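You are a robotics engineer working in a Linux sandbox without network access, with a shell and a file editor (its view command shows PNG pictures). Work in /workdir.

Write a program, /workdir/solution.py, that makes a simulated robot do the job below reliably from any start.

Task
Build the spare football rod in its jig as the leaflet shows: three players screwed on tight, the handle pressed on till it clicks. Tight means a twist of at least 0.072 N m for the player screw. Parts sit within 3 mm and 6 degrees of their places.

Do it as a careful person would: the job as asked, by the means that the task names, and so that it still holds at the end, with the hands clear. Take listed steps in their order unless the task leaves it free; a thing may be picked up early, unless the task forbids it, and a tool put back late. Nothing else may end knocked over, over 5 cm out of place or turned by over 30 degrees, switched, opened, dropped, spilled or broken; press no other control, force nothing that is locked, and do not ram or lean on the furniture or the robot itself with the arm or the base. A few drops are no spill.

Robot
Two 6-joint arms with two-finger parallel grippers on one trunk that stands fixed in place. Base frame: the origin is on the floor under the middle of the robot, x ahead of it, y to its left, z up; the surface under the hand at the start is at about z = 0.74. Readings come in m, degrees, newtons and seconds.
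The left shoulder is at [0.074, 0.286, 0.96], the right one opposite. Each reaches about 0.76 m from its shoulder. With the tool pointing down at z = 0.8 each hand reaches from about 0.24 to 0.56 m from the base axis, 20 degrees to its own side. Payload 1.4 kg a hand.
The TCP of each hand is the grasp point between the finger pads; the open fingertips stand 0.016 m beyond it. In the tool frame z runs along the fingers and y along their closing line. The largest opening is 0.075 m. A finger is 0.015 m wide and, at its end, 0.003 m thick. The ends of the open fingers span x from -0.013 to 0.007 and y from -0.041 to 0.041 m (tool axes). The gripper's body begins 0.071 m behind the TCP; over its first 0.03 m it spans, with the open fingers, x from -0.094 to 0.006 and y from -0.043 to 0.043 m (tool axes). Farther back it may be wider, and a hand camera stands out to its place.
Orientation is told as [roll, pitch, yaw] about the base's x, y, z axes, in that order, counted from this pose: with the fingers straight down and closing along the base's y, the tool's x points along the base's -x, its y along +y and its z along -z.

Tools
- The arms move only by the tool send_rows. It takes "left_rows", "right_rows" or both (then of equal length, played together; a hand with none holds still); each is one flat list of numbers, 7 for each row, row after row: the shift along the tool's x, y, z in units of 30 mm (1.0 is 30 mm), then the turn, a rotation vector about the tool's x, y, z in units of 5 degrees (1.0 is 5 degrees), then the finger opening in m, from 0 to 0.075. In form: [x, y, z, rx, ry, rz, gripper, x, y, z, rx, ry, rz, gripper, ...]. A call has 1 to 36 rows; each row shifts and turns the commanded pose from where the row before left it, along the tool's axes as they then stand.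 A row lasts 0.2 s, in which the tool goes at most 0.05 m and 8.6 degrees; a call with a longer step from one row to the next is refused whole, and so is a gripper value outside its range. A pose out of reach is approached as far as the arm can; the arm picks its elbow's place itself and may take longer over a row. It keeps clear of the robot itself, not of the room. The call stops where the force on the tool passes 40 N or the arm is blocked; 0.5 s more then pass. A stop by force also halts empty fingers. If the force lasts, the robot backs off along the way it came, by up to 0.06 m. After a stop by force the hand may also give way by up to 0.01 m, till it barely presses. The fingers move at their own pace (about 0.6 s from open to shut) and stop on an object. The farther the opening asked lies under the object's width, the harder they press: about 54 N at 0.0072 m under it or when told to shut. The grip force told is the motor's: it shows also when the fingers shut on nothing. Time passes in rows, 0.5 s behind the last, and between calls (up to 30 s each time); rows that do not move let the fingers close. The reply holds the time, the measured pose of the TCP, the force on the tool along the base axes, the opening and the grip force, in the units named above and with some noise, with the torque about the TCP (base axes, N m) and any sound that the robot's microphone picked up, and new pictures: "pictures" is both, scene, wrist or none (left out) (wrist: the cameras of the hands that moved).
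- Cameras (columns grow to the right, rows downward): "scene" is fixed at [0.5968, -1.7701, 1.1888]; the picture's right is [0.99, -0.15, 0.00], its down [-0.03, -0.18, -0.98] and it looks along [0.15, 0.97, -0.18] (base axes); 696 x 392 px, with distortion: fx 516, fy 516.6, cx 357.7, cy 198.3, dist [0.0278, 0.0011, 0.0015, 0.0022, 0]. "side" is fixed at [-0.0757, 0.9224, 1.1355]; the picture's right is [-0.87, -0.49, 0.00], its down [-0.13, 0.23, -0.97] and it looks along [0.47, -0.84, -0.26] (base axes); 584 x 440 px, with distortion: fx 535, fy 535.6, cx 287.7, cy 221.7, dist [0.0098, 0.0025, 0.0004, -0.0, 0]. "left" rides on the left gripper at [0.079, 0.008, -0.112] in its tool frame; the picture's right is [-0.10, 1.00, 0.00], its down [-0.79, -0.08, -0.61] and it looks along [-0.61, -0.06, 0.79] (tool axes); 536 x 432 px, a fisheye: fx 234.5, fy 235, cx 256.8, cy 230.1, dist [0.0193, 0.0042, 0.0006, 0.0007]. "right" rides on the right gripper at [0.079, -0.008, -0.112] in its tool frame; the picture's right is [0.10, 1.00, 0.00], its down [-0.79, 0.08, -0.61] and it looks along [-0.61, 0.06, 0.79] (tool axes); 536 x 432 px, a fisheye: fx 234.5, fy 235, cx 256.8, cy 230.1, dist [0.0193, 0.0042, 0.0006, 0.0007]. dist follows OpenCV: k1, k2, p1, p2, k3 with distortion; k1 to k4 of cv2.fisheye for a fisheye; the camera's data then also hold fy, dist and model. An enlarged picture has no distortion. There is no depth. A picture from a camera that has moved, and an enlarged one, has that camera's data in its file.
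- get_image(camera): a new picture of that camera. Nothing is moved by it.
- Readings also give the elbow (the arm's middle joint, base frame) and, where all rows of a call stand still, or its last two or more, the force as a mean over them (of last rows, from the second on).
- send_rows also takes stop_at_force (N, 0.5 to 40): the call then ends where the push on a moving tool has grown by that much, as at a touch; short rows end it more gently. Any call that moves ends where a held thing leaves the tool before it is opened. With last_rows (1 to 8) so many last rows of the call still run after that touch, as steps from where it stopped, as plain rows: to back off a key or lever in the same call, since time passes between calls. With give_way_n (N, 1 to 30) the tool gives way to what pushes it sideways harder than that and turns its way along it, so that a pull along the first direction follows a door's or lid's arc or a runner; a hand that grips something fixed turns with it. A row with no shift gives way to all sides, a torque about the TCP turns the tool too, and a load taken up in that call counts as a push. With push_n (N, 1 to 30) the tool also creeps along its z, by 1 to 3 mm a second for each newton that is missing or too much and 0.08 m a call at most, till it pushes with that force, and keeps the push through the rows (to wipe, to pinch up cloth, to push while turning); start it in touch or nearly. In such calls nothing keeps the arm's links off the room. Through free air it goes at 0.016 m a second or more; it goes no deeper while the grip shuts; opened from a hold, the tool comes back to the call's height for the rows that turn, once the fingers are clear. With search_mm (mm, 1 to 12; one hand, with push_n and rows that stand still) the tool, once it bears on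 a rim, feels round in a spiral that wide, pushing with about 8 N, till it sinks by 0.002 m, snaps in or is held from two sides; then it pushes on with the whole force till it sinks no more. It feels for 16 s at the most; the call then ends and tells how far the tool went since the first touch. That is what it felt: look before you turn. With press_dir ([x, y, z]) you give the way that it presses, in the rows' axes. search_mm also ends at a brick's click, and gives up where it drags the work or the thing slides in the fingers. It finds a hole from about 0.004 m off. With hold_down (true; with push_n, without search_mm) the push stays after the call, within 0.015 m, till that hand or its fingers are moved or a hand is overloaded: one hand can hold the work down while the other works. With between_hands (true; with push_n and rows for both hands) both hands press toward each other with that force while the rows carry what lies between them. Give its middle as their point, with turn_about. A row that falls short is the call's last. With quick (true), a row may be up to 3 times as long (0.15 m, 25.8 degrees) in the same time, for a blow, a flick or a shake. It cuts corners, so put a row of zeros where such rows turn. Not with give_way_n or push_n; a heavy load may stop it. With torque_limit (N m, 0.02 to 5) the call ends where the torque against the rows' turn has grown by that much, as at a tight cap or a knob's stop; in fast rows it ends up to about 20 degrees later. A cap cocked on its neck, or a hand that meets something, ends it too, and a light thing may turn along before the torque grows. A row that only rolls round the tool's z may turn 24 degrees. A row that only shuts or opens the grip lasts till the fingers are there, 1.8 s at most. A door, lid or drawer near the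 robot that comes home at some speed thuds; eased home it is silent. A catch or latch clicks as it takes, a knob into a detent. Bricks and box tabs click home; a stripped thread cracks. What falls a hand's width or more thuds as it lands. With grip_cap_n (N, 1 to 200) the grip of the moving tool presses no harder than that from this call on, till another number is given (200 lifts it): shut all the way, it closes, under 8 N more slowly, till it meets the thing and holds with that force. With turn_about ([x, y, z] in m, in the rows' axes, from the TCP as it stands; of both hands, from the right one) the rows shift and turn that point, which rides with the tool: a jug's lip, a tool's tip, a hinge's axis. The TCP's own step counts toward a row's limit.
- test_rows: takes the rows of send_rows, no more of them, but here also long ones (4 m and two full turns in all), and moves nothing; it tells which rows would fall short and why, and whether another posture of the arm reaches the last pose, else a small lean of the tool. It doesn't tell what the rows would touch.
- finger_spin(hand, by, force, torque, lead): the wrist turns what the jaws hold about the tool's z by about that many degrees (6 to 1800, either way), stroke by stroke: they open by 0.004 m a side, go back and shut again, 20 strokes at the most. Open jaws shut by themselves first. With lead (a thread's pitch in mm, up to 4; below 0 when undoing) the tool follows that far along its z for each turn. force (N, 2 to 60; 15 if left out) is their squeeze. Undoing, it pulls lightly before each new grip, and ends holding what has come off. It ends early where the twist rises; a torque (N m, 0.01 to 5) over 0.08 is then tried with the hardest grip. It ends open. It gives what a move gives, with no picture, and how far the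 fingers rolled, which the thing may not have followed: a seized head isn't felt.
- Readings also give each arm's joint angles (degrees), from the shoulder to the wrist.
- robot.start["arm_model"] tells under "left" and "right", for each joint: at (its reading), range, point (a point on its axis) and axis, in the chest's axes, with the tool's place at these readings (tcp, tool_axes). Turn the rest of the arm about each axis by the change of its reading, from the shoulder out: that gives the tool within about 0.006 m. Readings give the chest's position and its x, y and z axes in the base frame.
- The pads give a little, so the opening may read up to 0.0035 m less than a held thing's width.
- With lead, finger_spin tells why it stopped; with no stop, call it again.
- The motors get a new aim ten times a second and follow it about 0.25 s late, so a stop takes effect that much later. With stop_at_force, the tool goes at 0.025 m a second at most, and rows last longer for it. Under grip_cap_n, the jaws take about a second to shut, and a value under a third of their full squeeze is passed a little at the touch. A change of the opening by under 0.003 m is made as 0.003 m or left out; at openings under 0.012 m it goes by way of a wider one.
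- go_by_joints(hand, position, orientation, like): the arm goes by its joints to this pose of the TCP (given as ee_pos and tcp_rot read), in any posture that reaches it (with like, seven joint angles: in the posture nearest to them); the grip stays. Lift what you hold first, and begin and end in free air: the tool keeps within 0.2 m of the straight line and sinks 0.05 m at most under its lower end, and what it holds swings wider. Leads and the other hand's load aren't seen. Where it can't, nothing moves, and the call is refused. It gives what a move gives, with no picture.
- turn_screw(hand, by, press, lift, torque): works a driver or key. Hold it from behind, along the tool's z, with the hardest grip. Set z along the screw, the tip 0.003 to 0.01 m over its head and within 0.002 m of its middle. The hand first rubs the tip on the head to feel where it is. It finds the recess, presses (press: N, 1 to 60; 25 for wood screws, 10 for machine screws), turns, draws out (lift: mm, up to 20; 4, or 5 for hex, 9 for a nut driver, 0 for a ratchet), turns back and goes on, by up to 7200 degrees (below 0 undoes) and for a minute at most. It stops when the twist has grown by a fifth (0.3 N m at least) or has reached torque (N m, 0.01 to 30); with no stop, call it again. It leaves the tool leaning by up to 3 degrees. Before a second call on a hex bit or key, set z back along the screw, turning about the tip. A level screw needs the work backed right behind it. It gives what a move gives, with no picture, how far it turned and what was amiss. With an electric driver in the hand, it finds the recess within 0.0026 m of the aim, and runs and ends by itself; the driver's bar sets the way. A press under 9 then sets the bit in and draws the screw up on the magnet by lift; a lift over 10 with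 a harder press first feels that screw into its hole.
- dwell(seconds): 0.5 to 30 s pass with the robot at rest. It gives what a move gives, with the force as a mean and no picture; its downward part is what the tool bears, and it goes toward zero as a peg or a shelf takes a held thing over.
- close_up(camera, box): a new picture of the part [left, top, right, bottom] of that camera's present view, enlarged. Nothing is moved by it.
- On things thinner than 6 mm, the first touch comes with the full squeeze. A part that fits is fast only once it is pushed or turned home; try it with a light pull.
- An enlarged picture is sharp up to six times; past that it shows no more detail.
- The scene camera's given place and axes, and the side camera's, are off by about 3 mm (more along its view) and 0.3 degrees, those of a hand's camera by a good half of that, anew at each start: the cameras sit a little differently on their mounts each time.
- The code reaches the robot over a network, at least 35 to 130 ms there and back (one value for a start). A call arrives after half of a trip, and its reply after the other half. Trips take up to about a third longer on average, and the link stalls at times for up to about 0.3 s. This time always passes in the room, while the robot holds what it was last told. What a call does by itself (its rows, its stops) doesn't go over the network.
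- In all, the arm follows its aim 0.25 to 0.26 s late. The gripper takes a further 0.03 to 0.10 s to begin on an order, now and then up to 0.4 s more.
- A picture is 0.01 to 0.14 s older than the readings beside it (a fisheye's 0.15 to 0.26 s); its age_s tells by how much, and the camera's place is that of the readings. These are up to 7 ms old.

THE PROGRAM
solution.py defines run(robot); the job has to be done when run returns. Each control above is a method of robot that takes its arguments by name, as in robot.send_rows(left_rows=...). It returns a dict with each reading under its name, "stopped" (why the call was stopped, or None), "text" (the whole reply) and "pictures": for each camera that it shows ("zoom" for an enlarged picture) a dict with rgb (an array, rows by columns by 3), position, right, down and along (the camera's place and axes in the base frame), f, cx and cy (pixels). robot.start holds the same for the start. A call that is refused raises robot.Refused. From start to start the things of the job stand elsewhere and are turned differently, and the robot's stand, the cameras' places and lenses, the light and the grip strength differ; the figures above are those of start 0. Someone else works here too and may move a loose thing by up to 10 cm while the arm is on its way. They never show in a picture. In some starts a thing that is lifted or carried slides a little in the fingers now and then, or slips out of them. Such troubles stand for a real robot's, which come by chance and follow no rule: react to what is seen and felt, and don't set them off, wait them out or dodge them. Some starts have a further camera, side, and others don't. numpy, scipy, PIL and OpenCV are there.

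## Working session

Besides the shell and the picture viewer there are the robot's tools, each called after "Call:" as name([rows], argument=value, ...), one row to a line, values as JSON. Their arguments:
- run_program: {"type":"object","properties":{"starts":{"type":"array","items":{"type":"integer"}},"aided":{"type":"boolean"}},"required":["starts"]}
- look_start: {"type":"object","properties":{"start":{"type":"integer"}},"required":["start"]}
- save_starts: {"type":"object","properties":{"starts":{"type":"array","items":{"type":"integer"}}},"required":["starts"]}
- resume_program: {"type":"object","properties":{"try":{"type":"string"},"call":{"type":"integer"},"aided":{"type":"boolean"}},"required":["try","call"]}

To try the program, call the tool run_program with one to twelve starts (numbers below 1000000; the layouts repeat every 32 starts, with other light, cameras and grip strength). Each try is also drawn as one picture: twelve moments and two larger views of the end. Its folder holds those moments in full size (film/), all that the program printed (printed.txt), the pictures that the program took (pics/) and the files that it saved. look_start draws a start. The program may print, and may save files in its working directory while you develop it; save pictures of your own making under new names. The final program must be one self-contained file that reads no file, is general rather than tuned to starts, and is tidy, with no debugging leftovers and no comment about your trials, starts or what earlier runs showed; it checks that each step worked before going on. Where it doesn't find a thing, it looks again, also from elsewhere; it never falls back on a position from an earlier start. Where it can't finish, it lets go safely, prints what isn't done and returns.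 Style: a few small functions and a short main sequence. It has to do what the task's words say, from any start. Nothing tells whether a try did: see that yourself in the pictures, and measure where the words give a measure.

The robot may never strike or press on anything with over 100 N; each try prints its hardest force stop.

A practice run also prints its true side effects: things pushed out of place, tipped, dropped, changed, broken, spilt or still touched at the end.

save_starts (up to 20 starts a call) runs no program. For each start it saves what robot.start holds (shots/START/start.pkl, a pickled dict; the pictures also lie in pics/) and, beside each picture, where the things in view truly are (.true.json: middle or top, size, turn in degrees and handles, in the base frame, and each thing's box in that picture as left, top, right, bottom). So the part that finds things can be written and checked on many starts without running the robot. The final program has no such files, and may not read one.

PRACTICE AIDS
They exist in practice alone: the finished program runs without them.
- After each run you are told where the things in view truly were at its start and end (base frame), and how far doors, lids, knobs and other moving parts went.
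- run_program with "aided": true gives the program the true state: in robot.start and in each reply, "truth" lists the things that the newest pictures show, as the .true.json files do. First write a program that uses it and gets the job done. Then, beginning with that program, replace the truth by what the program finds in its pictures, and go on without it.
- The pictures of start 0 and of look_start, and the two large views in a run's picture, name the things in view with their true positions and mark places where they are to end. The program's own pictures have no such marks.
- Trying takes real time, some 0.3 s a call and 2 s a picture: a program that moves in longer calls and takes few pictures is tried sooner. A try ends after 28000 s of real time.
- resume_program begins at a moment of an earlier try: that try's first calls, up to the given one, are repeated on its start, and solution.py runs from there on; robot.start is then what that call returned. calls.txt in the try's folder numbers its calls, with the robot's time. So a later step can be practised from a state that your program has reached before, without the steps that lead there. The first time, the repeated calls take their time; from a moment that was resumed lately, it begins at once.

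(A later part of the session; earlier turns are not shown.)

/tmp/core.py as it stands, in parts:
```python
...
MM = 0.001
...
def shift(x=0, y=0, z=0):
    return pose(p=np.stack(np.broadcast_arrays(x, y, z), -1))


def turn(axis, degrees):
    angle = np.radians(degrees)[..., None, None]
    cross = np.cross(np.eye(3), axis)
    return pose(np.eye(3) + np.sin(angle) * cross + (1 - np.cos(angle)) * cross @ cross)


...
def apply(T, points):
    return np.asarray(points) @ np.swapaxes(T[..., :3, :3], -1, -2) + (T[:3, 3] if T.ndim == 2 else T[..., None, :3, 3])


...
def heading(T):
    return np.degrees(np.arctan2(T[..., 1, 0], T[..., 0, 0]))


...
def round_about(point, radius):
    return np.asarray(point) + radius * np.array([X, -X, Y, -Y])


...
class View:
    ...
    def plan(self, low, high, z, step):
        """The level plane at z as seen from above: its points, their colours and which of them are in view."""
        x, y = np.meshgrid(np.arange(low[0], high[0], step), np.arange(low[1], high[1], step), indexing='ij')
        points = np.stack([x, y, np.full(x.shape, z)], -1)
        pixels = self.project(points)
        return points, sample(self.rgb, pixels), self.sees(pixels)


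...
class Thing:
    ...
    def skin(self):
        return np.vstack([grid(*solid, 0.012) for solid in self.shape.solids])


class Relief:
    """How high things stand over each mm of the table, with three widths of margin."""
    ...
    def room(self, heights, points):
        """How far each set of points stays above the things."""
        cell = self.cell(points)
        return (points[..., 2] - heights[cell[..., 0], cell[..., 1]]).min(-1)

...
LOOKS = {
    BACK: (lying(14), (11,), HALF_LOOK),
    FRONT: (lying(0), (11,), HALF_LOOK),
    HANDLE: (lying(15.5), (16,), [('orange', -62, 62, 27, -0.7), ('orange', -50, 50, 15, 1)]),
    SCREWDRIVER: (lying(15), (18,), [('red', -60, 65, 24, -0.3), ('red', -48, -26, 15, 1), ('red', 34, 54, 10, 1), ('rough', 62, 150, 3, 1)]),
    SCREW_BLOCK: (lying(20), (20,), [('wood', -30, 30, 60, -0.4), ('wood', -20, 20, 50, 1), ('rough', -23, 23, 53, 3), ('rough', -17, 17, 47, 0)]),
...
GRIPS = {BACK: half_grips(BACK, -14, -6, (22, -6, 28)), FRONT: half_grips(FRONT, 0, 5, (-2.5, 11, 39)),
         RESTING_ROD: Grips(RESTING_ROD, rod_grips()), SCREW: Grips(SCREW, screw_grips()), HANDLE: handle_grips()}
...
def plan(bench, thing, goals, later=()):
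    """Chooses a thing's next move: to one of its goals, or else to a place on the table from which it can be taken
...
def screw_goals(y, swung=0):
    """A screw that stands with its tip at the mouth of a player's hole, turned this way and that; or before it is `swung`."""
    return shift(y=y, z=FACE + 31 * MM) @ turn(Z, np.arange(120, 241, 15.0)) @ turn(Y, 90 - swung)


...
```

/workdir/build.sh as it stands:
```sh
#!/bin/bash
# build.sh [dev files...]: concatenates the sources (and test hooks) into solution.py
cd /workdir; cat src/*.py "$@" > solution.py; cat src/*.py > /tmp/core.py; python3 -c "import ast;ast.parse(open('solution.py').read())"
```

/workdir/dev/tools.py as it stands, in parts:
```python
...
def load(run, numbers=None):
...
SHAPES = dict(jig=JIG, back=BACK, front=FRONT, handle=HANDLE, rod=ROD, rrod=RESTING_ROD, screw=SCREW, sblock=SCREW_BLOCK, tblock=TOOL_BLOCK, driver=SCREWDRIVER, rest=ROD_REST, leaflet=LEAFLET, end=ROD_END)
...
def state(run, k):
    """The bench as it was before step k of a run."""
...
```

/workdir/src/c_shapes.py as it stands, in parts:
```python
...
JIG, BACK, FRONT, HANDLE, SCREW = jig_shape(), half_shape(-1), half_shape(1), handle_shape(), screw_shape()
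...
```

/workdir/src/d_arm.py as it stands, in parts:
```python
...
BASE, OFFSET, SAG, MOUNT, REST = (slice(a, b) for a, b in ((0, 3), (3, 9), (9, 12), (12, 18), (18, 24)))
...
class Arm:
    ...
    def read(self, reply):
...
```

```bash
cd /workdir; cat src/h_build.py
```

```text
# ---------------------------------------------------------------- the halves and the rod

def astray(arm, half, goal):
    """How far a half's corners lie from their places; what the camera tells along its line of sight counts for less."""
    corners = np.array([(-70, 0, 0), (10, 15, 0), (10, -15, 0)]) * MM
    off, ray = apply(half.T, corners) - apply(goal, corners), unit(apply(goal, corners) - apply(arm.tool, CAMERA))
    return np.linalg.norm(off - 0.65 * ray * (off * ray).sum(1, keepdims=True), axis=1).max()


def is_seated(arm, half, goal, tolerance):
    return astray(arm, half, goal) < tolerance and np.degrees(np.arccos(min(half.T[2, 2], 1))) < 1.7


def nest_view(y):
    return round_about((-0.02, y, BOARD), 0.06)


def seat(bench, arm, goal):
    """Sets a held half down on its place again and again, each time with a better aim, till it sinks in."""
    half, miss = arm.held, np.zeros(6)
    bench.travel(arm, arm.joints(shift(z=HOVER) @ goal @ inv(arm.hold)))
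    for n in range(17):
        bench.fix(arm, check_hold(bench, arm, np.vstack([around(half), nest_view(goal[1, 3])]), sliding(arm)))
        note('seen', n, mm(inv(goal) @ half.T), 'astray %.1f' % (astray(arm, half, goal) * 1000))
        if is_seated(arm, half, goal, (1.5 + 0.04 * n) * MM):
            return
        aim = goal @ twist(-miss * FLAT) @ shift(z=(10 if n == 0 else max(-4 - n, -10)) * MM)
        miss += max(0.6 / (1 + n / 2), 0.3) * (arm.peck(aim, arm.hold, 23 * MM * Z) - miss)
    raise Trouble('it did not go in')


def place_half(bench, shape, y):
    arm, goal = fetch(bench, shape, shift(y=y)[None])
    half = arm.held
    seat(bench, arm, goal)
    let_go(arm, goal)
    view = arm.look(np.vstack([around(half), nest_view(y)]))
    bench.fix(arm, view)
    found = refine(bench, view, half, doubt(2, 2))
    note('END', mm(inv(goal) @ half.T), 'astray %.1f' % (astray(arm, half, goal) * 1000))
    if not found or not is_seated(arm, half, goal, 2.2 * MM):
        raise Trouble('it does not lie in its nest')
    half.T, half.placed = goal, True


def clear_way(bench):
    """Moves the parts that lie where the rod's end will stand over them."""
    rod = Thing(ROD, ROD_HOME)
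    relief = Relief([rod])
    for shape, goals in ((FRONT, shift(y=np.array(NESTS))), (SCREW, screw_goals(NESTS[2], 45)), (HANDLE, handle_goals())):
        for thing in bench.loose(shape):
            points = apply(thing.T, thing.skin())
            if relief.room(relief.wide, points + round_about(0, 0.012)[:, None] + 0.015 * Z).min() < -0.01:
                bench.busy = thing
                move(bench, thing, goals, [rod])


def take_rod(bench, rod, goal):
    """Takes the rod from its rest, or from where it lies; gives the arm."""
    if not refine(bench, bench.look_at(apply(rod.T, -0.23 * X), 0.22, 0.1), rod, doubt((5, 7, 1), (0.2, 0.2, 1))):
        raise Trouble('the rod is not where it was')
    cost, arm, n, *_ = plan(bench, rod, goal[None])
    if np.isinf(cost):
        raise Trouble('no grip was found for it')
    note('plan', arm, rod, n, goal, True, cost)
    take(bench, arm, rod, n)
    if rod.shape is RESTING_ROD:
        rod.shape = ROD
        bench.add(ROD_REST, rod.T)
    return arm


def lower_rod(bench, arm, goal):
    """Brings the held rod over the grooves, corrects its aim a few times and sets it down."""
    miss = np.zeros(6)
    for place in (shift(z=0.038 - arm.held.T[2, 3]) @ arm.held.T, shift(z=0.038) @ goal):
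        arm.glide(place @ inv(arm.hold), step=0.008)
    for n, height in enumerate((16, 12, 12, -1)):
        hold = arm.hold
        with contextlib.suppress(Trouble):
            bench.fix(arm, check_hold(bench, arm, nest_view(0), sliding(arm)))
        note('hold', mm(inv(hold) @ arm.hold))
        arm.hold = hold @ shift(x=(inv(hold) @ arm.hold)[0, 3])
        miss += 0.8 / (1 + n / 2) * (arm.peck(goal @ twist(-miss) @ shift(z=height * MM), arm.hold, 20 * MM * Z) - miss)
        note('peck', n, mm(inv(goal) @ arm.held.T), 'miss', (miss * 1000)[:3].round(1))


def lay_rod(bench):
    """Lays the rod in the grooves, a little short of the stop, and slides it home."""
    rod, goal = (bench.all(RESTING_ROD) + bench.all(ROD))[0], shift(y=-6 * MM) @ ROD_HOME
    arm = take_rod(bench, rod, goal)
    middle = apply(arm.hold, -30 * MM * X)
    arm.send([arm.aim] * 3, load=np.array([4.2 * Z, middle]))
    lower_rod(bench, arm, goal)
    for force, y in (((0, 0, -2), -6), ((0, 4, -1), -1), ((0, 10, -1), 2), ((0, 2, -1), 0.5)):
        arm.send([arm.joints(shift(y=y * MM) @ ROD_HOME @ inv(arm.hold))] * 5, load=np.array([force, middle]))
        note('push', force, mm(inv(ROD_HOME) @ rod.T))
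    let_go(arm, ROD_HOME)
    found = refine(bench, bench.look_at(NESTS[1] * Y, 0.16, 0.06), rod, doubt((2, 0.3, 0.3), (4, 0.05, 0.05)))
    note('END', mm(inv(ROD_HOME) @ rod.T))
    if not found or abs(rod.T[1, 3]) > 1.2 * MM or apart(rod.T, ROD_HOME)[1] > 12:
        raise Trouble('its holes do not stand over the nests')
    rod.T, rod.placed = ROD_HOME, True


# ---------------------------------------------------------------- the screws

FACE, HEAD, PITCH, STEEP = 14 * MM, 2 * MM * X, 0.8 * MM, 14


def screw_goals(y, swung=0):
    """A screw that stands with its tip at the mouth of a player's hole, turned this way and that; or before it is `swung`."""
    return shift(y=y, z=FACE + 31 * MM) @ turn(Z, np.arange(120, 241, 15.0)) @ turn(Y, 90 - swung)


def slant(arm):
    """How far a held screw points off the fingers, toward the camera."""
    return np.degrees(np.arctan2(arm.hold[0, 0], arm.hold[2, 0]))


def at_edge(arm, y, tilt, angle, gap=0):
    """The tool's pose in which the held screw, at this slant, touches the board's far edge."""
    lean, hands = np.radians(angle - tilt), hand_at(np.zeros(3), 0, tilt)
    out = np.where(lean > 0, 29 * np.sin(lean), 20 * np.tan(lean)) + 2.4 + gap
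    return shift(BOARD_FAR[0] + out * MM, y, BOARD + np.minimum(29 * np.cos(np.maximum(lean, 0)) - 8, 19) * MM) @ pose(p=-apply(hands, [apply(arm.hold, HEAD)])[..., 0, :]) @ hands


def swing(bench, arm, y):
    """Pushes a held screw against the board's far edge, so that it swings between the pads till it points along the fingers."""
    relief, screw = Relief(bench.but(arm.held)), arm.held
    ys, tilts = (a.ravel() for a in np.meshgrid(np.arange(-0.2, 0.26, 0.015), np.arange(20, 46, 5.0)))
    starts, ends = at_edge(arm, ys, tilts, slant(arm), 8), at_edge(arm, ys, tilts, STEEP)
    cost = sum(strain(arm, relief, tools, arm.width) for tools in (starts, ends)) + 10 * np.abs(ys - y) + np.abs(slant(arm) - tilts - 15) / 5
    cost += 50 * (relief.room(relief.easy, apply(starts @ arm.hold, screw.skin()) + round_about(0, 0.002)[:, None, None]).min(0) < 0)
    if cost.min() > 50:
        raise Trouble("no free place was found at the board's edge")
    start, end, miss = starts[cost.argmin()], ends[cost.argmin()], 3 * MM * X
    bench.travel(arm, arm.joints(shift(z=HOVER) @ start))
    bench.fix(arm, arm.look(round_about((-0.02, ys[cost.argmin()], BOARD), 0.12)))
    arm.glide(start, step=0.006)
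    for _ in range(8):
        arm.glide(pose(p=-miss) @ end, step=0.004)
        head = apply(screw.T, HEAD)
        x, _, z = apply(inv(arm.tool), [BOARD_FAR[0] + 2.4 * MM, head[1], BOARD - MM]) - apply(arm.hold, HEAD)
        note('swing', ((head - apply(end @ arm.hold, HEAD)) / MM).round(1), (miss / MM).round(1), np.degrees(np.arctan2(x, z)), arm.reply[arm.hand + '_force'])
        if np.degrees(np.arctan2(x, z)) < STEEP + 8:
            break
        miss += (4 * MM, 0, 0.7 * (head - apply(end @ arm.hold, HEAD))[2])
    pivot = pose(p=apply(arm.hold, HEAD))
    arm.hold = pivot @ turn(Y, np.degrees(np.arctan2(x, z)) - slant(arm)) @ inv(pivot) @ arm.hold
    arm.glide(shift(x=6 * MM) @ end, step=0.004)
    arm.rise(HOVER * Z)
    note('swung', slant(arm), place_text(arm.hold))


def player_seen(bench, arm, view, y, screw):
    """Where a player shows in the view, as against its nest. A front that has been pushed off its place has to be set again."""
    front, sure = min(bench.all(FRONT), key=lambda front: apart(front.T, shift(y=y))[0]), bench.fix(arm, view)
    T, share, _ = fit(view, FRONT, shift(y=y), doubt((1, 1 if screw.placed else 6, 0.5), (0.5, 0.5, 1)) * (1 if sure else 4), [screw])
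    note('refine', view, front, T, share)
    if sure and not screw.placed and (share < 0.4 or abs(T[1, 3] - y) > 5 * MM):
        front.T, front.placed = T, False
        bench.done.discard((place_half, FRONT, y))
        raise Trouble('the player is not in its nest')
    return T @ shift(y=-y) if share > 0.4 else np.eye(4)


def depth(arm, tip):
    return FACE - (arm.tool @ tip)[2, 3]


def sink(arm, tip, y):
    """Presses a screw that stands in a front's hole on through the rod. The front is loose on the rod:
    the screw draws it to and fro till their holes line up. Says whether it went through."""
    over = shift(y=y - (arm.tool @ tip)[1, 3], z=depth(arm, tip) - 13 * MM) @ arm.tool
    for sway in (0, 3, -3, 6, -6, 9, -9):
        arm.glide(shift(y=sway * MM) @ over, step=0.002)
        note('sway', sway, mm(shift(y=-y, z=-FACE) @ arm.tool @ tip))
        if depth(arm, tip) > 10 * MM:
            arm.glide(shift(z=-6 * MM) @ over, step=0.002)
            note('deep', mm(shift(y=-y, z=-FACE) @ arm.tool @ tip))
            break
    return depth(arm, tip) > 13 * MM


def check_screw(bench, arm, y, pivot):
    """Sees how the screw sits in the hand, in which it may have swung by some degrees; gives the view."""
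    points = np.vstack([around(Thing(FRONT, shift(y=y))), arm.held.T[:3, 3]])
    view = check_hold(bench, arm, points, doubt((pivot / 3, 0.7, pivot / 6), (0.1, pivot, 2)))
    note('hold', '%.1f' % slant(arm), place_text(arm.hold))
    return view


def enter(bench, arm, y):
    """Sets a held screw's tip down by its hole again and again, each time with a better aim, till it sinks in."""
    screw, mouth, miss, goals, touching = arm.held, shift(y=y, z=FACE), np.zeros(6), screw_goals(y), False
    cost = strain(arm, Relief(bench.but(screw)), shift(z=0.003) @ goals @ inv(arm.hold), arm.width) + np.abs(goals[:, 1, 2])
    goal = goals[cost.argmin()]
    bench.travel(arm, arm.joints(shift(z=0.015) @ goal @ inv(arm.hold)))
    for n in range(14):
        view = check_screw(bench, arm, y, 2 if n else 6)
        if not -8 < slant(arm) < 40:
            raise Trouble('it has swung in the fingers')
        off = player_seen(bench, arm, view, y, screw)
        point, eye = apply(inv(off), [apply(screw.T, 31 * MM * X), view.eye[:3, 3]])
        if touching:
            point += (point - eye) * (FACE - point[2]) / (point - eye)[2]
        tip = pose((arm.hold @ inv(goal))[:3, :3], apply(inv(arm.tool), point))
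        aim = mouth @ twist(-miss * FLAT) @ shift(*bench.rng.normal(size=2) * n * 0.06 * MM, z=(3 if n == 0 else -6) * MM)
        note('tip', ((point - mouth[:3, 3]) / MM).round(1))
        miss += max(0.6 / (1 + n / 2), 0.3) * (arm.peck(aim, tip, 16 * MM * Z) - miss)
        note('peck', n, mm(inv(mouth) @ arm.tool @ tip), 'miss', (miss * 1000)[:3].round(1))
        touching = n > 0 and depth(arm, tip) < 3 * MM
        if depth(arm, tip) > 3 * MM:
            before = slant(arm)
            if sink(arm, tip, y - (off @ mouth)[1, 3] + y):
                check_screw(bench, arm, y, 4)
                if abs(slant(arm) - before) < 12:
                    return
            arm.rise(15 * MM * Z, step=0.004)
    raise Trouble('it did not go in')


def head_height(bench, arm, screw, y):
    """Looks at an upright screw; gives how far its head stands over the player, or None if it does not show."""
    view = arm.look(np.vstack([around(Thing(FRONT, shift(y=y))), (0, y, 0.035)]))
    off = player_seen(bench, arm, view, y, screw)
    others = [Thing(shape, off @ T) for shape, T in ((FRONT, shift(y=y)), (BACK, shift(y=y)), (ROD, ROD_HOME))]
    for higher in (0, 6, 12, -5):
        guess = off @ shift(z=higher * MM) @ screw.T
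        seen, share, _ = fit(view, SCREW, guess, doubt((2, 0.15, 0.15), (0.1, 0.5, 0.5)), others)
        note('refine', view, screw, seen, share)
        if share > 0.55:
            screw.T = inv(off) @ guess @ shift(x=(inv(guess) @ seen)[0, 3])
            return screw.T[2, 3] - 4 * MM - FACE


def set_screw(bench, y):
    arm, _ = fetch(bench, SCREW, screw_goals(y, 45))
    screw = arm.held
    swing(bench, arm, y)
    enter(bench, arm, y)
    screw.placed = True
    let_go(arm, shift(y=y, z=FACE + 8.2 * MM) @ turn(Y, 90))
    gap = head_height(bench, arm, screw, y)
    note('END gap', gap)
    if gap is None:
        screw.T, screw.placed = shift(y=y, z=BOARD - TABLE) @ LOOKS[SCREW][0], False
        raise Trouble('no screw stands in the hole')


def on_head(place, yaw, tilt):
    """The tool's pose with the lower corners of its fingertips at the middle of a screw's head."""
    return hand_at(place, yaw, tilt) @ shift(x=-np.minimum(tilt / 6, 3.5) * MM)


def plan_stroke(bench, place):
    """The arm, the tilt and the headings, clockwise, of the longest stroke that can be made round an upright screw."""
    relief, yaws, best = Relief(bench.things), np.arange(150, -151, -5.0), []
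    for arm, tilt in itertools.product(bench.arms, range(10, 41, 5)):
        q = np.array([arm.joints(on_head(place + z * Z, yaws, tilt)) for z in (3 * MM, 25 * MM)])
        fine = (relief.admits(arm, q, 20 * MM, relief.tight - 0.02) & (spare(q) > 9)).all(0)
        ends = np.flatnonzero(np.diff(np.r_[0, fine, 0])).reshape(-1, 2)
        best += [(min(b - a, 31) - tilt / 3, arm, tilt, yaws[a + max(b - a - 31, 0) // 2:b][:31]) for a, b in ends]
    if not best:
        raise Trouble('no hand can turn it')
    return max(best, key=lambda b: b[0])[1:]


def resists(arm, way, torque):
    """Turns what the hand holds along a way; says whether the twist reached the torque before its end."""
    try:
        arm.follow(arm.joints(way), torque_limit=torque)
    except Trouble as stop:
        if 'torque' not in str(stop):
            raise
        return True
    return False


def tighten(bench, y):
    """Turns a screw in by its head, stroke by stroke, till it lies on the player and has twice borne the twist."""
    screw, place = min(bench.all(SCREW), key=lambda screw: abs(screw.T[1, 3] - y)), np.array([0, y, FACE])
    arm, tilt, yaws = plan_stroke(bench, place)
    bench.travel(arm, arm.joints(on_head(place + 0.025 * Z, yaws[0], tilt)))
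    arm.wide = 20 * MM
    arm.grip(arm.wide)
    borne, gap = 0, screw.T[2, 3] - 4 * MM - FACE
    due = gap + 1.5 * MM
    for _ in range(40):
        seen = head_height(bench, arm, screw, y)
        gap += 0 if seen is None else 0.6 * (seen - gap)
        screw.T[2, 3] = FACE + 4 * MM + gap
        head = place + max(gap - MM, MM) * Z
        arm.land(on_head(head, yaws[0], tilt), 1.2 * MM)
        arm.grip(0)
        gripped, down = 6 * MM < arm.width < 10 * MM, gap < 2 * MM
        tight = gripped and resists(arm, on_head(head, yaws[1:], tilt), float(np.clip(0.165 + 0.04 * due / MM, 0.1, 0.165)))
        note('STROKE', arm.hand, tilt, yaws[0], yaws[-1], 'gap %.2f' % (gap * 1000), seen, arm.width, arm.reply[arm.hand + '_grip_force'], np.clip(0.165 + 0.04 * due / MM, 0.1, 0.165), tight, arm.heard)
        sunk = PITCH * (yaws[0] - yaws[-1]) / 360 * (gripped and not tight)
        gap, due = max(gap - sunk, 0), due - sunk
        borne = borne + (2 if down else 1) if tight else 0
        if borne >= 4:
            return let_go(arm)
        arm.grip(arm.wide)
        turned = yaws[:np.argmin(apart(on_head(head, yaws, tilt), arm.tool)[1]) + 1]
        arm.follow(arm.joints(on_head(head + 0.012 * Z, np.r_[turned[::-2], yaws[0]], tilt)))
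    raise Trouble('it did not get tight')


# ---------------------------------------------------------------- the handle

HANDLE_HOME, RUN, FLEX = shift(y=-335 * MM) @ turn(Z, 90), 45 * MM, 0.55 * MM


def handle_goals():
    """The handle just before the rod's end, on one or another of its flats."""
    return HANDLE_HOME @ shift(x=-RUN - 4 * MM) @ turn(X, np.array([0, 45, -45.0]))


def sight(bench, arm):
    """Sees how the handle sits in the hand and where the rod's end is; gives the view."""
    points = np.vstack([round_about(-0.275 * Y, 0.012), apply(arm.held.T, round_about(0.04 * X, 0.02))])
    view = check_hold(bench, arm, points, doubt((2, 0.5, 1.5), (1, 2, 1)))
    arm.fix(view, [arm.held], ROD_END)
    return view


def line_up(bench, arm, goal):
    miss = np.zeros(6)
    for n in range(10):
        sight(bench, arm)
        mouth = apply(inv(goal) @ arm.held.T, 0.05 * X)
        note('line', n, mm(inv(goal) @ arm.held.T), (mouth / MM).round(1), place_text(arm.hold))
        if n > 1 and np.linalg.norm(mouth[1:]) < 0.9 * MM:
            return
        miss += max(0.7 / (1 + n / 2), 0.3) * (arm.peck(goal @ twist(-miss), arm.hold, 20 * MM * Z) - miss)


def push(arm, home, along, force):
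    """Aims the held handle at a place along the rod, with a force; gives how far it has truly come."""
    aim = arm.joints(shift(z=0.5 * MM) @ home @ shift(x=along + FLEX * force) @ inv(arm.hold))
    arm.send(np.linspace(arm.aim, aim, 5)[1:], load=np.array([force * Y, arm.hold[:3, 3]]))
    note('PUSH', force, mm(inv(home) @ arm.held.T), arm.reply[arm.hand + '_force'], arm.heard)
    return (inv(home) @ arm.held.T)[0, 3] - FLEX * force


def slide_on(arm, home):
    """Pushes the handle along the rod, harder where it sticks, till it clicks; says whether it did."""
    along, force, arm.heard = -RUN - 4 * MM, 0, ''
    while force <= (8 if along < 10 * MM - RUN else 30):
        before, along = along, push(arm, home, min(along + 3 * MM, 2 * MM), force)
        if 'snap' in arm.heard:
            break
        force = force + 2 if along - before < 1.5 * MM else max(force - 2, 2)
    push(arm, home, along, 0)
    return 'snap' in arm.heard


def press_handle(bench):
    arm, goal = fetch(bench, HANDLE, handle_goals())
    handle, home = arm.held, goal @ shift(x=RUN + 4 * MM)
    bench.travel(arm, arm.joints(shift(z=0.02) @ goal @ inv(arm.hold)))
    if shows_bore(bench, sight(bench, arm), handle, handle.T) is False:
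        raise Trouble('its closed end faces the rod')
    for _ in range(4):
        line_up(bench, arm, goal)
        if slide_on(arm, home):
            sight(bench, arm)
            note('END', mm(inv(home) @ handle.T))
            handle.placed = True
            return let_go(arm, home)
        arm.glide(goal @ inv(arm.hold), step=0.004)
    raise Trouble('it did not click')
```

```bash
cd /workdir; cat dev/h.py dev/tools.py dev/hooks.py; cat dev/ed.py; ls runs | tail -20
```

```text
exec(open('/tmp/core.py').read()); exec(open('/workdir/dev/tools.py').read())
import pickle, glob, sys
from PIL import Image
np.set_printoptions(precision=3, suppress=True, linewidth=200)
def draw(view, items, scale=1, text=''):
    im = cv2.resize(view.lens['rgb'], None, fx=scale, fy=scale, interpolation=cv2.INTER_CUBIC)
    im[cv2.resize(view.free, im.shape[1::-1], interpolation=cv2.INTER_NEAREST) == 0, 2] //= 2
    for it in items:
        P, uv, n, tone = outline(view, *it)
        for u, t in zip(uv, tone):
            cv2.circle(im, tuple(int(x) for x in ((u + 0.5) * scale - 0.5) * 16), 12, (255, 0, 0) if t.any() else (0, 255, 0), -1, cv2.LINE_AA, 4)
    cv2.putText(im, text, (5, 18), 0, 0.55, (255, 255, 0), 2)
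    return im
def sheet(ims, out, cols=2, scale=1):
    if scale != 1: ims = [cv2.resize(i, None, fx=scale, fy=scale, interpolation=cv2.INTER_AREA) for i in ims]
    h = max(i.shape[0] for i in ims); w = max(i.shape[1] for i in ims)
    M = np.zeros((h * ((len(ims) + cols - 1) // cols), w * cols, 3), np.uint8)
    for k, i in enumerate(ims): M[k // cols * h:k // cols * h + i.shape[0], k % cols * w:k % cols * w + i.shape[1]] = i
    Image.fromarray(M).save(out)
def mm(T):
    d = untwist(T); return np.r_[d[:3] * 1000, np.degrees(d[3:])].round(1)
COL = [(200,0,0),(0,150,0),(0,0,220),(200,140,0),(160,0,160),(0,160,160),(0,0,0)]
def plot(series, title='', size=(430, 300), xs=None):
    im = np.full((size[1], size[0], 3), 255, np.uint8)
    lo = min(np.nanmin(s) for s in series); hi = max(np.nanmax(s) for s in series) + 1e-9
    xs = xs if xs is not None else [np.arange(len(s)) for s in series]
    x0 = min(np.min(x) for x in xs); x1 = max(np.max(x) for x in xs) + 1e-9
    f = lambda x, y: np.c_[40 + (np.asarray(x) - x0) / (x1 - x0) * (size[0] - 50), size[1] - 15 - (np.asarray(y) - lo) / (hi - lo) * (size[1] - 35)].astype(np.int32)
    for v in np.linspace(lo, hi, 6):
        p = f([x0, x1], [v, v]); cv2.line(im, tuple(map(int, p[0])), tuple(map(int, p[1])), (220,) * 3); cv2.putText(im, '%.2f' % v, (0, int(p[0, 1])), 0, 0.35, (0, 0, 0))
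    for k, (x, s) in enumerate(zip(xs, series)):
        cv2.polylines(im, [f(x, s)], False, COL[k % 7], 1, cv2.LINE_AA)
    cv2.putText(im, title + '  x:%.1f..%.1f' % (x0, x1), (60, 12), 0, 0.45, (0, 0, 0)); return im
def load(run, numbers=None):
    out = pickle.load(open(f'/workdir/runs/{run}/log.pkl', 'rb'))
    pics = sorted((p for p in glob.glob(f'/workdir/runs/{run}/pics/*.png') if '/000_' not in p), key=lambda p: int(p.split('/')[-1].split('_')[0]))
    if out and 'pic' in out[-1] and 0 < len(pics) - out[-1]['pic'] - 1 < 3 and len(open(f'/workdir/runs/{run}/notes.txt').readline().split('STEP 0')) == 1: pics = pics[len(pics) - out[-1]['pic'] - 1:]
    for k, r in enumerate(out):
        if numbers is not None and k not in numbers: continue
        if 'pic' in r:
            r['lens']['rgb'] = np.array(Image.open(pics[r['pic']]).convert('RGB'))
            v = View(r['lens'], r['eye']); v.free = cv2.imdecode(r['free'], 0)
        else:
            v = View(r['lens'], r['eye']); v.free = np.unpackbits(r['free'])[:v.free.size].reshape(v.free.shape)
        r['view'] = v
    return out
def bundle(make, par, free, obs, rounds=4):
    """obs: [view, T, others]"""
    for it in range(rounds):
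        shape = make(par); H = np.zeros((len(free),) * 2); g = np.zeros(len(free)); ss = nn = 0
        shapes = [make({**par, k: par[k] + 1e-6}) for k in free]
        for o in obs:
            o[1], share, _ = fit(o[0], shape, o[1], doubt(3, 3), o[2], rough=False)
            if share < 0.35: continue
            P, uv, n, tone = outline(o[0], shape, o[1], o[2])
            off, st = peaks(o[0], uv, n, tone, 5)
            w = st * np.exp(-0.5 * (off / (2.5 if it < rounds / 2 else 1.2)) ** 2); w /= w.sum(1, keepdims=True) + .15
            r = (w * off).sum(1) / (w.sum(1) + 1e-9); w = w.sum(1)
            Jp = np.einsum('ni,nij->nj', n, motion(o[0], o[1], P, uv))
            us = [outline(o[0], s, o[1], o[2])[1] for s in shapes]
            if any(len(u) != len(uv) for u in us): print('skip'); continue
            Js = np.stack([((u - uv) * n).sum(1) / 1e-6 for u in us], 1)
            A = Jp.T * w @ Jp + np.eye(6); B = Jp.T * w @ Js
            H += Js.T * w @ Js - B.T @ np.linalg.solve(A, B)
            g += Js.T * w @ r - B.T @ np.linalg.solve(A, Jp.T * w @ r)
            ss += (w * r * r).sum(); nn += w.sum()
        d = np.linalg.solve(H + np.eye(len(free)) * 3, g)
        for k, v in zip(free, d): par[k] += float(np.clip(v, -1, 1))
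    print('rms %.2f' % np.sqrt(ss / nn), {k: round(par[k], 2) for k in free})
def truths(L):
    """name -> list of (xy in jig frame, yaw)"""
    th = {}
    for r in L:
        for t in (r.get('truth') or []):
            if 'size' in t: th[(t['name'], tuple(t['centre']))] = t
    o = np.array([t['centre'] for t in th.values() if t['name'] == 'screw block'][0][:2]) + (.061, .33)
    out = {}
    for t in th.values(): out.setdefault(t['name'], []).append((np.array(t['centre'][:2]) - o, t['yaw']))
    return out
def note(*a): pass
SHAPES = dict(jig=JIG, back=BACK, front=FRONT, handle=HANDLE, rod=ROD, rrod=RESTING_ROD, screw=SCREW, sblock=SCREW_BLOCK, tblock=TOOL_BLOCK, driver=SCREWDRIVER, rest=ROD_REST, leaflet=LEAFLET, end=ROD_END)
def show(run, numbers, out='/tmp/a.png', cols=3, scale=1, bare=False):
    L = load(run, numbers); ims = []
    for k in numbers:
        r = L[k]; last = {}
        for tag, name, eye, T0, T, share in r['items']: last[name] = (SHAPES[name], r['eye'] @ inv(eye) @ T, share)
        ims.append(draw(r['view'], [] if bare else [x[:2] for x in last.values()], 1, 'v%d ' % k + ' '.join('%s %.2f' % (n, x[2]) for n, x in last.items())))
    sheet(ims, out, cols, scale)
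class _R: pass
def offline(n):
    rb = _R(); rb.start = pickle.load(open(f'/workdir/shots/{n}/start.pkl', 'rb')); b = Bench(rb)
    things, errors = pickle.load(open(f'/workdir/dev/lay{n}.pkl', 'rb'))
    b.things = [Thing(SHAPES[k], T) for k, T in things]
    for a, e in zip(b.arms, errors): a.error = e
    return b
def state(run, k):
    """The bench as it was before step k of a run."""
    s = pickle.loads(pickle.load(open(f'/workdir/runs/{run}/states.pkl', 'rb'))[k])
    bench = Bench.__new__(Bench); bench.unseen = bench.busy = None; bench.arms = []; bench.things = []; bench.sides = s['sides']; bench.rng = np.random.default_rng(0); bench.surveys = 1; bench.doubtful = []
    shapes = dict(SHAPES, unseen=UNSEEN)
    for n, T, placed in s['things']:
        bench.add(shapes[n], T).placed = placed
        if n == 'unseen': bench.unseen = bench.things[-1]
    bench.jig = bench.things[0]
    for d in s['arms']:
        a = Arm.__new__(Arm); a.__dict__.update(d); a.held = None; bench.arms.append(a)
    return bench
def fake(bench):
    def follow(self, way, *a, **k): self.q = self.aim = np.atleast_2d(way)[-1]; print('  move', self.hand, len(way), self.q.round())
    Arm.follow = follow; Arm.look = lambda self, *a: None; Bench.fix = lambda *a: None
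def timeline(run, names=None, tol=0.0015):
    """Prints when the truth of a thing changes (jig frame, mm)."""
    L = pickle.load(open(f'/workdir/runs/{run}/log.pkl', 'rb')); seen = []; o = None
    for r in L:
        for t in r.get('truth') or []:
            if t['name'] == 'screw block' and o is None: o = np.array(t['centre'][:2]) + (.06, .33)
    for k, r in enumerate(L):
        for t in r.get('truth') or []:
            if 'centre' not in t or (names and not any(n in t['name'] for n in names)): continue
            c = np.r_[np.array(t['centre'][:2]) - o, t['centre'][2] - 0.784]
            if not any(n == t['name'] and np.abs(c - p).max() < tol for n, p in seen):
                seen.append((t['name'], c)); print('v%d [%d]' % (k, r['n']), t['name'], (c * 1000).round(0), t.get('yaw'), {a: b for a, b in t.items() if a not in ('name', 'centre', 'yaw', 'size', 'box', 'top', 'boxes')} or '')
def survey_views(run):
    """The views of a run's first survey, with the eyes that the jig fixes gave; and the truths."""
    L0 = pickle.load(open(f'/workdir/runs/{run}/log.pkl', 'rb')); n1 = pickle.loads(pickle.load(open(f'/workdir/runs/{run}/states.pkl', 'rb'))[1])['n']
    ks = [k for k, r in enumerate(L0) if r['n'] > n1][:14]; L = load(run, ks)
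    for k in ks:
        for tag, name, eye, T0, T, share in L[k]['items']:
            if tag == 'fix' and share >= .55: L[k]['view'].eye = inv(T) @ eye
    return [L[k]['view'] for k in ks], truths(L0[:ks[-1]])


# ---- dev hooks
import pickle, warnings, traceback; warnings.simplefilter("ignore")
np.set_printoptions(precision=2, suppress=True, linewidth=200)
LOG, MOVES, CTX, STATES = [], [], {}, {}
def mm(T):
    d = untwist(T); return np.r_[d[:3] * 1000, np.degrees(d[3:])].round(1)
def dump():
    pickle.dump(LOG, open('log.pkl', 'wb')); pickle.dump(MOVES, open('moves.pkl', 'wb')); pickle.dump(STATES, open('states.pkl', 'wb'))
_send = Arm.send
def send_logged(self, aims, *a, **k):
    q0, aim0 = self.q, self.aim
    try:
        return _send(self, aims, *a, **k)
    finally:
        MOVES.append(dict(n=CTX['robot'].n, hand=self.hand, q0=q0, aim0=aim0, aims=np.atleast_2d(aims), q=self.q, aim=self.aim, force=self.reply[self.hand + '_force'], torque=self.reply[self.hand + '_torque'], told=self.told, tool=self.tool, width=self.width, clock=self.reply['clock']))
Arm.send = send_logged
class Spy:
    def __init__(self, robot):
        self._r, self.start, self.Refused, self.truth, self.n, self.pics = robot, robot.start, robot.Refused, robot.start.get('truth'), 0, 0
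    def __getattr__(self, name):
        def call(**k):
            self.n += 1
            r = getattr(self._r, name)(**k)
            self.pics += len(r.get('pictures') or ())
            if r.get('truth'): self.truth = r['truth']
            if r.get('heard'): say('HEARD', r['heard'])
            if r.get('stopped') and 'torque' not in r['stopped']: say('STOPPED', r['stopped'])
            return r
        return call
NAMES = {JIG: 'jig', BACK: 'back', FRONT: 'front', HANDLE: 'handle', ROD: 'rod', RESTING_ROD: 'rrod', SCREW: 'screw', SCREW_BLOCK: 'sblock', TOOL_BLOCK: 'tblock', SCREWDRIVER: 'driver', ROD_REST: 'rest', LEAFLET: 'leaflet', UNSEEN: 'unseen', ROD_END: 'end'}
NOTES = open('notes.txt', 'w')
def say(*a):
    print('[%d]' % CTX['robot'].n, *a, file=NOTES, flush=True)
def place_text(T):
    return '(%.1f %.1f %.1f | %.1f %.1f %.1f)' % (*(T[:3, 3] * 1000), *Rotation.from_matrix(T[:3, :3]).as_euler('xyz', degrees=True))
def note(tag, *a):
    if tag in ('fix', 'refine', 'near'):
        view, thing, T, share = a
        if not hasattr(view, 'number'): view.number = len(LOG) - 1
        LOG[view.number]['items'].append((tag, NAMES.get(thing.shape, 'jig'), view.eye, thing.T, T, share))
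        say('v%d' % view.number, tag, NAMES.get(thing.shape), '%.2f' % share, place_text(T), 'moved', mm(inv(thing.T) @ T))
    elif tag == 'plan':
        arm, thing, n, place, direct, cost = a; g = GRIPS[thing.shape]
        say('PLAN %.1f' % cost, arm.hand, NAMES[thing.shape], place_text(thing.T), 'grip', place_text(g.poses[n] @ inv(pose(DOWN))), round(g.openings[n], 4), 'to', place_text(place), direct)
    elif tag == 'grip':
        arm, thing, grip = a
        say('grip off', mm(inv(thing.T @ grip) @ arm.tool), 'q', arm.q.round(0))
    elif tag == 'step':
        bench, name = a; names = list(STEPS.values())
        if name in names:
            k = names.index(name); again = sum(1 for key in STATES if key % 100 == k)
            say('STEP', k + 100 * again, name, 'clock', bench.arms[0].reply['clock'], bench.arms[1].reply['clock']); save_state(bench, k + 100 * again); dump()
            if k == 2 and not again:
                for t in bench.things: say('  ', NAMES[t.shape], place_text(t.T))
            if k == CTX.get('until'): raise SystemExit
    else:
        say(tag, *a)
_look = Arm.look
def look_logged(self, *a, **k):
    view = _look(self, *a, **k); view.number = len(LOG)
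    LOG.append(dict(lens={k: v for k, v in view.lens.items() if k != 'rgb'}, pic=self.robot.pics - 1, eye=view.eye, free=cv2.imencode('.png', view.free)[1], items=[], truth=self.robot.truth, n=self.robot.n, tool=self.tool, hand=self.hand, width=self.width, q=self.q))
    return view
Arm.look = look_logged
def save_state(bench, k):
    arms = []
    for a in bench.arms:
        d = {k: v for k, v in a.__dict__.items() if k not in ('robot', 'reply', 'held')}; d['lens'] = {k: v for k, v in a.lens.items() if k != 'rgb'}
        d['held'] = bench.things.index(a.held) if a.held else None; arms.append(d)
    STATES[k] = pickle.dumps(dict(things=[(NAMES[t.shape], t.T, t.placed) for t in bench.things], arms=arms, n=CTX['robot'].n, k=k, sides=bench.sides, done=[list(STEPS).index(s) for s in bench.done], more=[(t.troubles, t.shunned) for t in bench.things]))
def restore(robot, state):
    s = pickle.loads(state); shapes = {v: k for k, v in NAMES.items()}
    bench = Bench.__new__(Bench); bench.unseen = bench.busy = None; bench.arms = []; bench.things = []; bench.sides = s['sides']; bench.rng = np.random.default_rng(0); bench.surveys = 1; bench.doubtful = []
    for n, T, placed in s['things']:
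        bench.add(shapes[n], T).placed = placed
        if n == 'unseen': bench.unseen = bench.things[-1]
    bench.jig = bench.things[0]; bench.done = {list(STEPS)[k] for k in s.get('done', range(s['k']))}
    for t, m in zip(bench.things, s.get('more', ())): t.troubles, t.shunned = m
    for d in s['arms']:
        a = Arm.__new__(Arm); a.__dict__.update(d); a.robot = robot; a.reply = robot.start; a.lens = dict(a.lens, rgb=np.zeros((432, 536, 3))); bench.arms.append(a)
        a.held = None if a.held is None else bench.things[a.held]
    return bench, s
_run = run
def run(robot):
    robot = CTX['robot'] = Spy(robot)
    try:
        if 'STATE' in globals():
            bench, s = restore(robot, STATE); robot.n = s['n']
            if 'experiment' in globals():
                return experiment(bench)
            undone = work(bench)
            attempt(bench, 'taking the hands clear', withdraw); print('undone', undone[:1])
        else:
            _run(robot)
    except SystemExit:
        pass
    except Exception:
        say(traceback.format_exc()); print(traceback.format_exc()[-600:])
    finally:
        dump()
def sub(path, old, new):
    s=open(path).read(); assert s.count(old)==1,(path,old,s.count(old)); open(path,'w').write(s.replace(old,new))
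def between_(path, a, b, new):
    s=open(path).read(); i=s.index(a); j=s.index(b,i); open(path,'w').write(s[:i]+new+s[j:])
031_start0
031_start10
032_start0
032_start1
032_start10
032_start2
032_start3
032_start4
033_start0
033_start1
033_start10
033_start3
033_start4
033_start5
034_start0
035_start10
036_start0
036_start1
036_start3
036_start4
```

```bash
cd /workdir; ./build.sh; cat > /tmp/t_dist.py <<'EOF'
import json, glob, numpy as np
for n in range(12):
    th={}
    for f in glob.glob(f'/workdir/shots/{n}/**/*.true.json', recursive=True):
        d=json.load(open(f))
        for t in (d if isinstance(d,list) else d.get('things',[])):
            if 'centre' in t: th[(t['name'],tuple(t['centre']))]=t
    sb=[t for t in th.values() if t['name']=='screw block']
    if not sb: print(n,'no block', {k[0] for k in th}); continue
    o=np.array(sb[0]['centre'][:2])+(.06,.33)
    print(n, 'origin', o.round(3))
    for t in th.values():
        if any(k in t['name'] for k in ('screw','handle','block','driver')): print('    ', t['name'], ((np.array(t['centre'][:2])-o)*1000).round(), t.get('yaw'))
EOF
python3 /tmp/t_dist.py
```

```text
0 origin [0.495 0.04 ]
     player screw [-151. -263.] -136.0
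     player screw [-207. -272.] -94.0
     player screw [-156. -318.] 148.0
     rod handle [  53. -328.] -107.0
     screw block [ -60. -330.] -90.0
     electric cross screwdriver [  55. -481.] 0.0
     electric cross screwdriver shaft [  55. -480.] None
     tool block [  55. -480.] 0.0
1 origin [0.495 0.19 ]
     player screw [-179. -313.] -150.0
     rod handle [  33. -371.] -71.0
     screw block [ -60. -330.] -90.0
     electric cross screwdriver [  55. -481.] 0.0
     electric cross screwdriver shaft [  55. -480.] None
     tool block [  55. -480.] 0.0
2 origin [0.495 0.14 ]
     player screw [-149. -302.] -88.0
     player screw [ -42. -430.] 148.0
     rod handle [  21. -300.] -110.0
     electric cross screwdriver [  55. -481.] 0.0
     electric cross screwdriver shaft [  55. -480.] None
     screw block [ -60. -330.] -90.0
     tool block [  55. -480.] 0.0
3 origin [0.445 0.09 ]
     player screw [-160. -210.] 143.0
     player screw [-188. -410.] 117.0
     player screw [-108. -394.] 166.0
     rod handle [  71. -324.] -95.0
     screw block [ -60. -330.] -90.0
     electric cross screwdriver [  55. -481.] 0.0
     electric cross screwdriver shaft [  55. -480.] None
     tool block [  55. -480.] 0.0
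4 origin [0.495 0.09 ]
     player screw [  45. -416.] 71.0
     rod handle [  59. -326.] -64.0
     screw block [ -60. -330.] -90.0
     cross screwdriver [ 10. 384.] -11.0
     electric cross screwdriver [  55. -481.] 0.0
     electric cross screwdriver shaft [  55. -480.] None
     tool block [  55. -480.] 0.0
5 origin [0.495 0.24 ]
     player screw [-147. -438.] 120.0
     player screw [ -13. -259.] -110.0
     player screw [ -71. -409.] 177.0
     rod handle [  15. -363.] -98.0
     screw block [ -60. -330.] -90.0
     electric cross screwdriver [  55. -481.] 0.0
     electric cross screwdriver shaft [  55. -480.] None
     tool block [  55. -480.] 0.0
6 origin [0.495 0.09 ]
     player screw [ -69. -428.] -151.0
     player screw [ -18. -301.] 170.0
     rod handle [  60. -295.] -72.0
     screw block [ -60. -330.] -90.0
     electric cross screwdriver [  55. -481.] 0.0
     tool block [  55. -480.] 0.0
7 origin [0.495 0.19 ]
     player screw [-191. -332.] -69.0
     player screw [   7. -295.] 7.0
     player screw [ 154. -246.] -115.0
     rod handle [  98. -349.] -73.0
     screw block [ -60. -330.] -90.0
     electric cross screwdriver [  55. -481.] 0.0
     cross screwdriver [-17. 347.] 20.0
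     electric cross screwdriver shaft [  55. -480.] None
8 origin [0.495 0.09 ]
     player screw [ -65. -516.] 162.0
     player screw [ -90. -458.] 166.0
     rod handle [  27. -318.] -83.0
     screw block [ -60. -330.] -90.0
     electric cross screwdriver [  55. -481.] 0.0
     cross screwdriver [ -5. 391.] -23.0
     electric cross screwdriver shaft [  55. -480.] None
     tool block [  55. -480.] 0.0
9 origin [0.495 0.04 ]
     player screw [ 208. -171.] 107.0
     player screw [ -75. -421.] -9.0
     player screw [-123. -439.] -153.0
     rod handle [  24. -368.] -81.0
     screw block [ -60. -330.] -90.0
     electric cross screwdriver [  55. -481.] 0.0
     cross screwdriver [ 41. 379.] -6.0
     electric cross screwdriver shaft [  55. -480.] None
10 origin [0.545 0.09 ]
     player screw [  72. -220.] -178.0
     player screw [ -57. -406.] -121.0
     player screw [-195. -267.] 140.0
     rod handle [  56. -364.] -93.0
     screw block [ -60. -330.] -90.0
     electric cross screwdriver [  55. -481.] 0.0
     electric cross screwdriver shaft [  55. -480.] None
     tool block [  55. -480.] 0.0
11 origin [0.545 0.09 ]
     player screw [-140. -387.] -98.0
     player screw [  88. -249.] -103.0
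     player screw [-186. -107.] -109.0
     rod handle [  19. -314.] -78.0
     screw block [ -60. -330.] -90.0
     electric cross screwdriver [  55. -481.] 0.0
     electric cross screwdriver shaft [  55. -480.] None
     tool block [  55. -480.] 0.0
```

```bash
cd /workdir; cat > dev/t_cover.py <<'EOF'
exec(open('/workdir/dev/h.py').read())
import time as _t
run, k, N = sys.argv[1], int(sys.argv[2]), int(sys.argv[3])
b = state(run, k)
for t in b.things: print({v:k for k,v in SHAPES.items()}.get(t.shape), (t.T[:3,3]*1000).round(), round(float(heading(t.T))), t.placed)
print(len(GRIPS[SCREW].poses), GRIPS[SCREW].fine.sum())
b.things = [t for t in b.things if t.shape is not SCREW or t.placed]
rel = Relief(b.things); rng = np.random.default_rng(1); bad = 0; n = 0
base = b.arms[1].error[BASE][:2] - (0.06, -0.3)
cases = [(45,-416,71),(45,-416,251)] if 'start4' in run else []
while n < N:
    x, y, h = cases.pop() if cases else (rng.uniform(-210, 210), rng.uniform(-520, -100), rng.uniform(0, 360))
    p = np.array([x, y]) * MM - base
    if p[0] > 0.71 or p[0] < 0.28 or np.hypot(*p) > 0.73: continue
    T = shift(x*MM, y*MM) @ turn(Z, h) @ LOOKS[SCREW][0]
    s = Thing(SCREW, T); pts = apply(T, s.skin())
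    if rel.room(rel.easy, pts + round_about(0, 0.004)[:, None] + 3*MM*Z).min() < 0: continue
    b.things.append(s); n += 1; t0 = _t.time()
    cost, arm, g, place, direct = plan(b, s, screw_goals(0.19, 45))
    b.things.remove(s)
    if cost > 25: print('%4.0f %4.0f %4.0f' % (x, y, h), 'cost %.1f' % cost, arm.hand, direct, '%.1fs' % (_t.time() - t0))
    bad += np.isinf(cost)
print('bad', bad, 'of', n)
EOF
timeout 550 python3 dev/t_cover.py 036_start4 12 150
```

```text
jig [0. 0. 0.] 0 False
back [0. 0. 0.] 0 True
back [  0. 190.   0.] 0 True
back [   0. -190.    0.] 0 True
front [   0. -190.    0.] 0 True
front [  0. 190.   0.] 0 True
front [0. 0. 0.] 0 True
handle [  85. -350.  -28.] 120 False
driver [-46. 394. -29.] -12 False
rod [0. 0. 0.] 90 True
leaflet [215. -32. -44.] -5 False
tblock [  52. -481.   25.] 0 False
sblock [ -61. -330.  -24.] 0 False
screw [  56. -427.  -39.] 140 False
screw [  -0. -190.   21.] -1 True
screw [  0. 190.  22.] -2 True
rest [153.  68. -21.] 89 False
650 10
  45 -416  251 cost 26.3 right False 0.3s
  45 -416   71 cost inf left True 0.1s
 121 -440  289 cost inf left True 0.1s
  42 -411   95 cost inf left True 0.1s
  51 -415  144 cost inf left True 0.1s
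 139 -445  226 cost inf left True 0.1s
  61 -403  256 cost 27.2 right False 0.2s
 163 -212  147 cost inf left True 0.2s
 183 -141  257 cost 35.9 right False 0.2s
 135 -420  288 cost 26.8 right False 0.2s
 122 -358  309 cost inf left True 0.1s
bad 7 of 150
```

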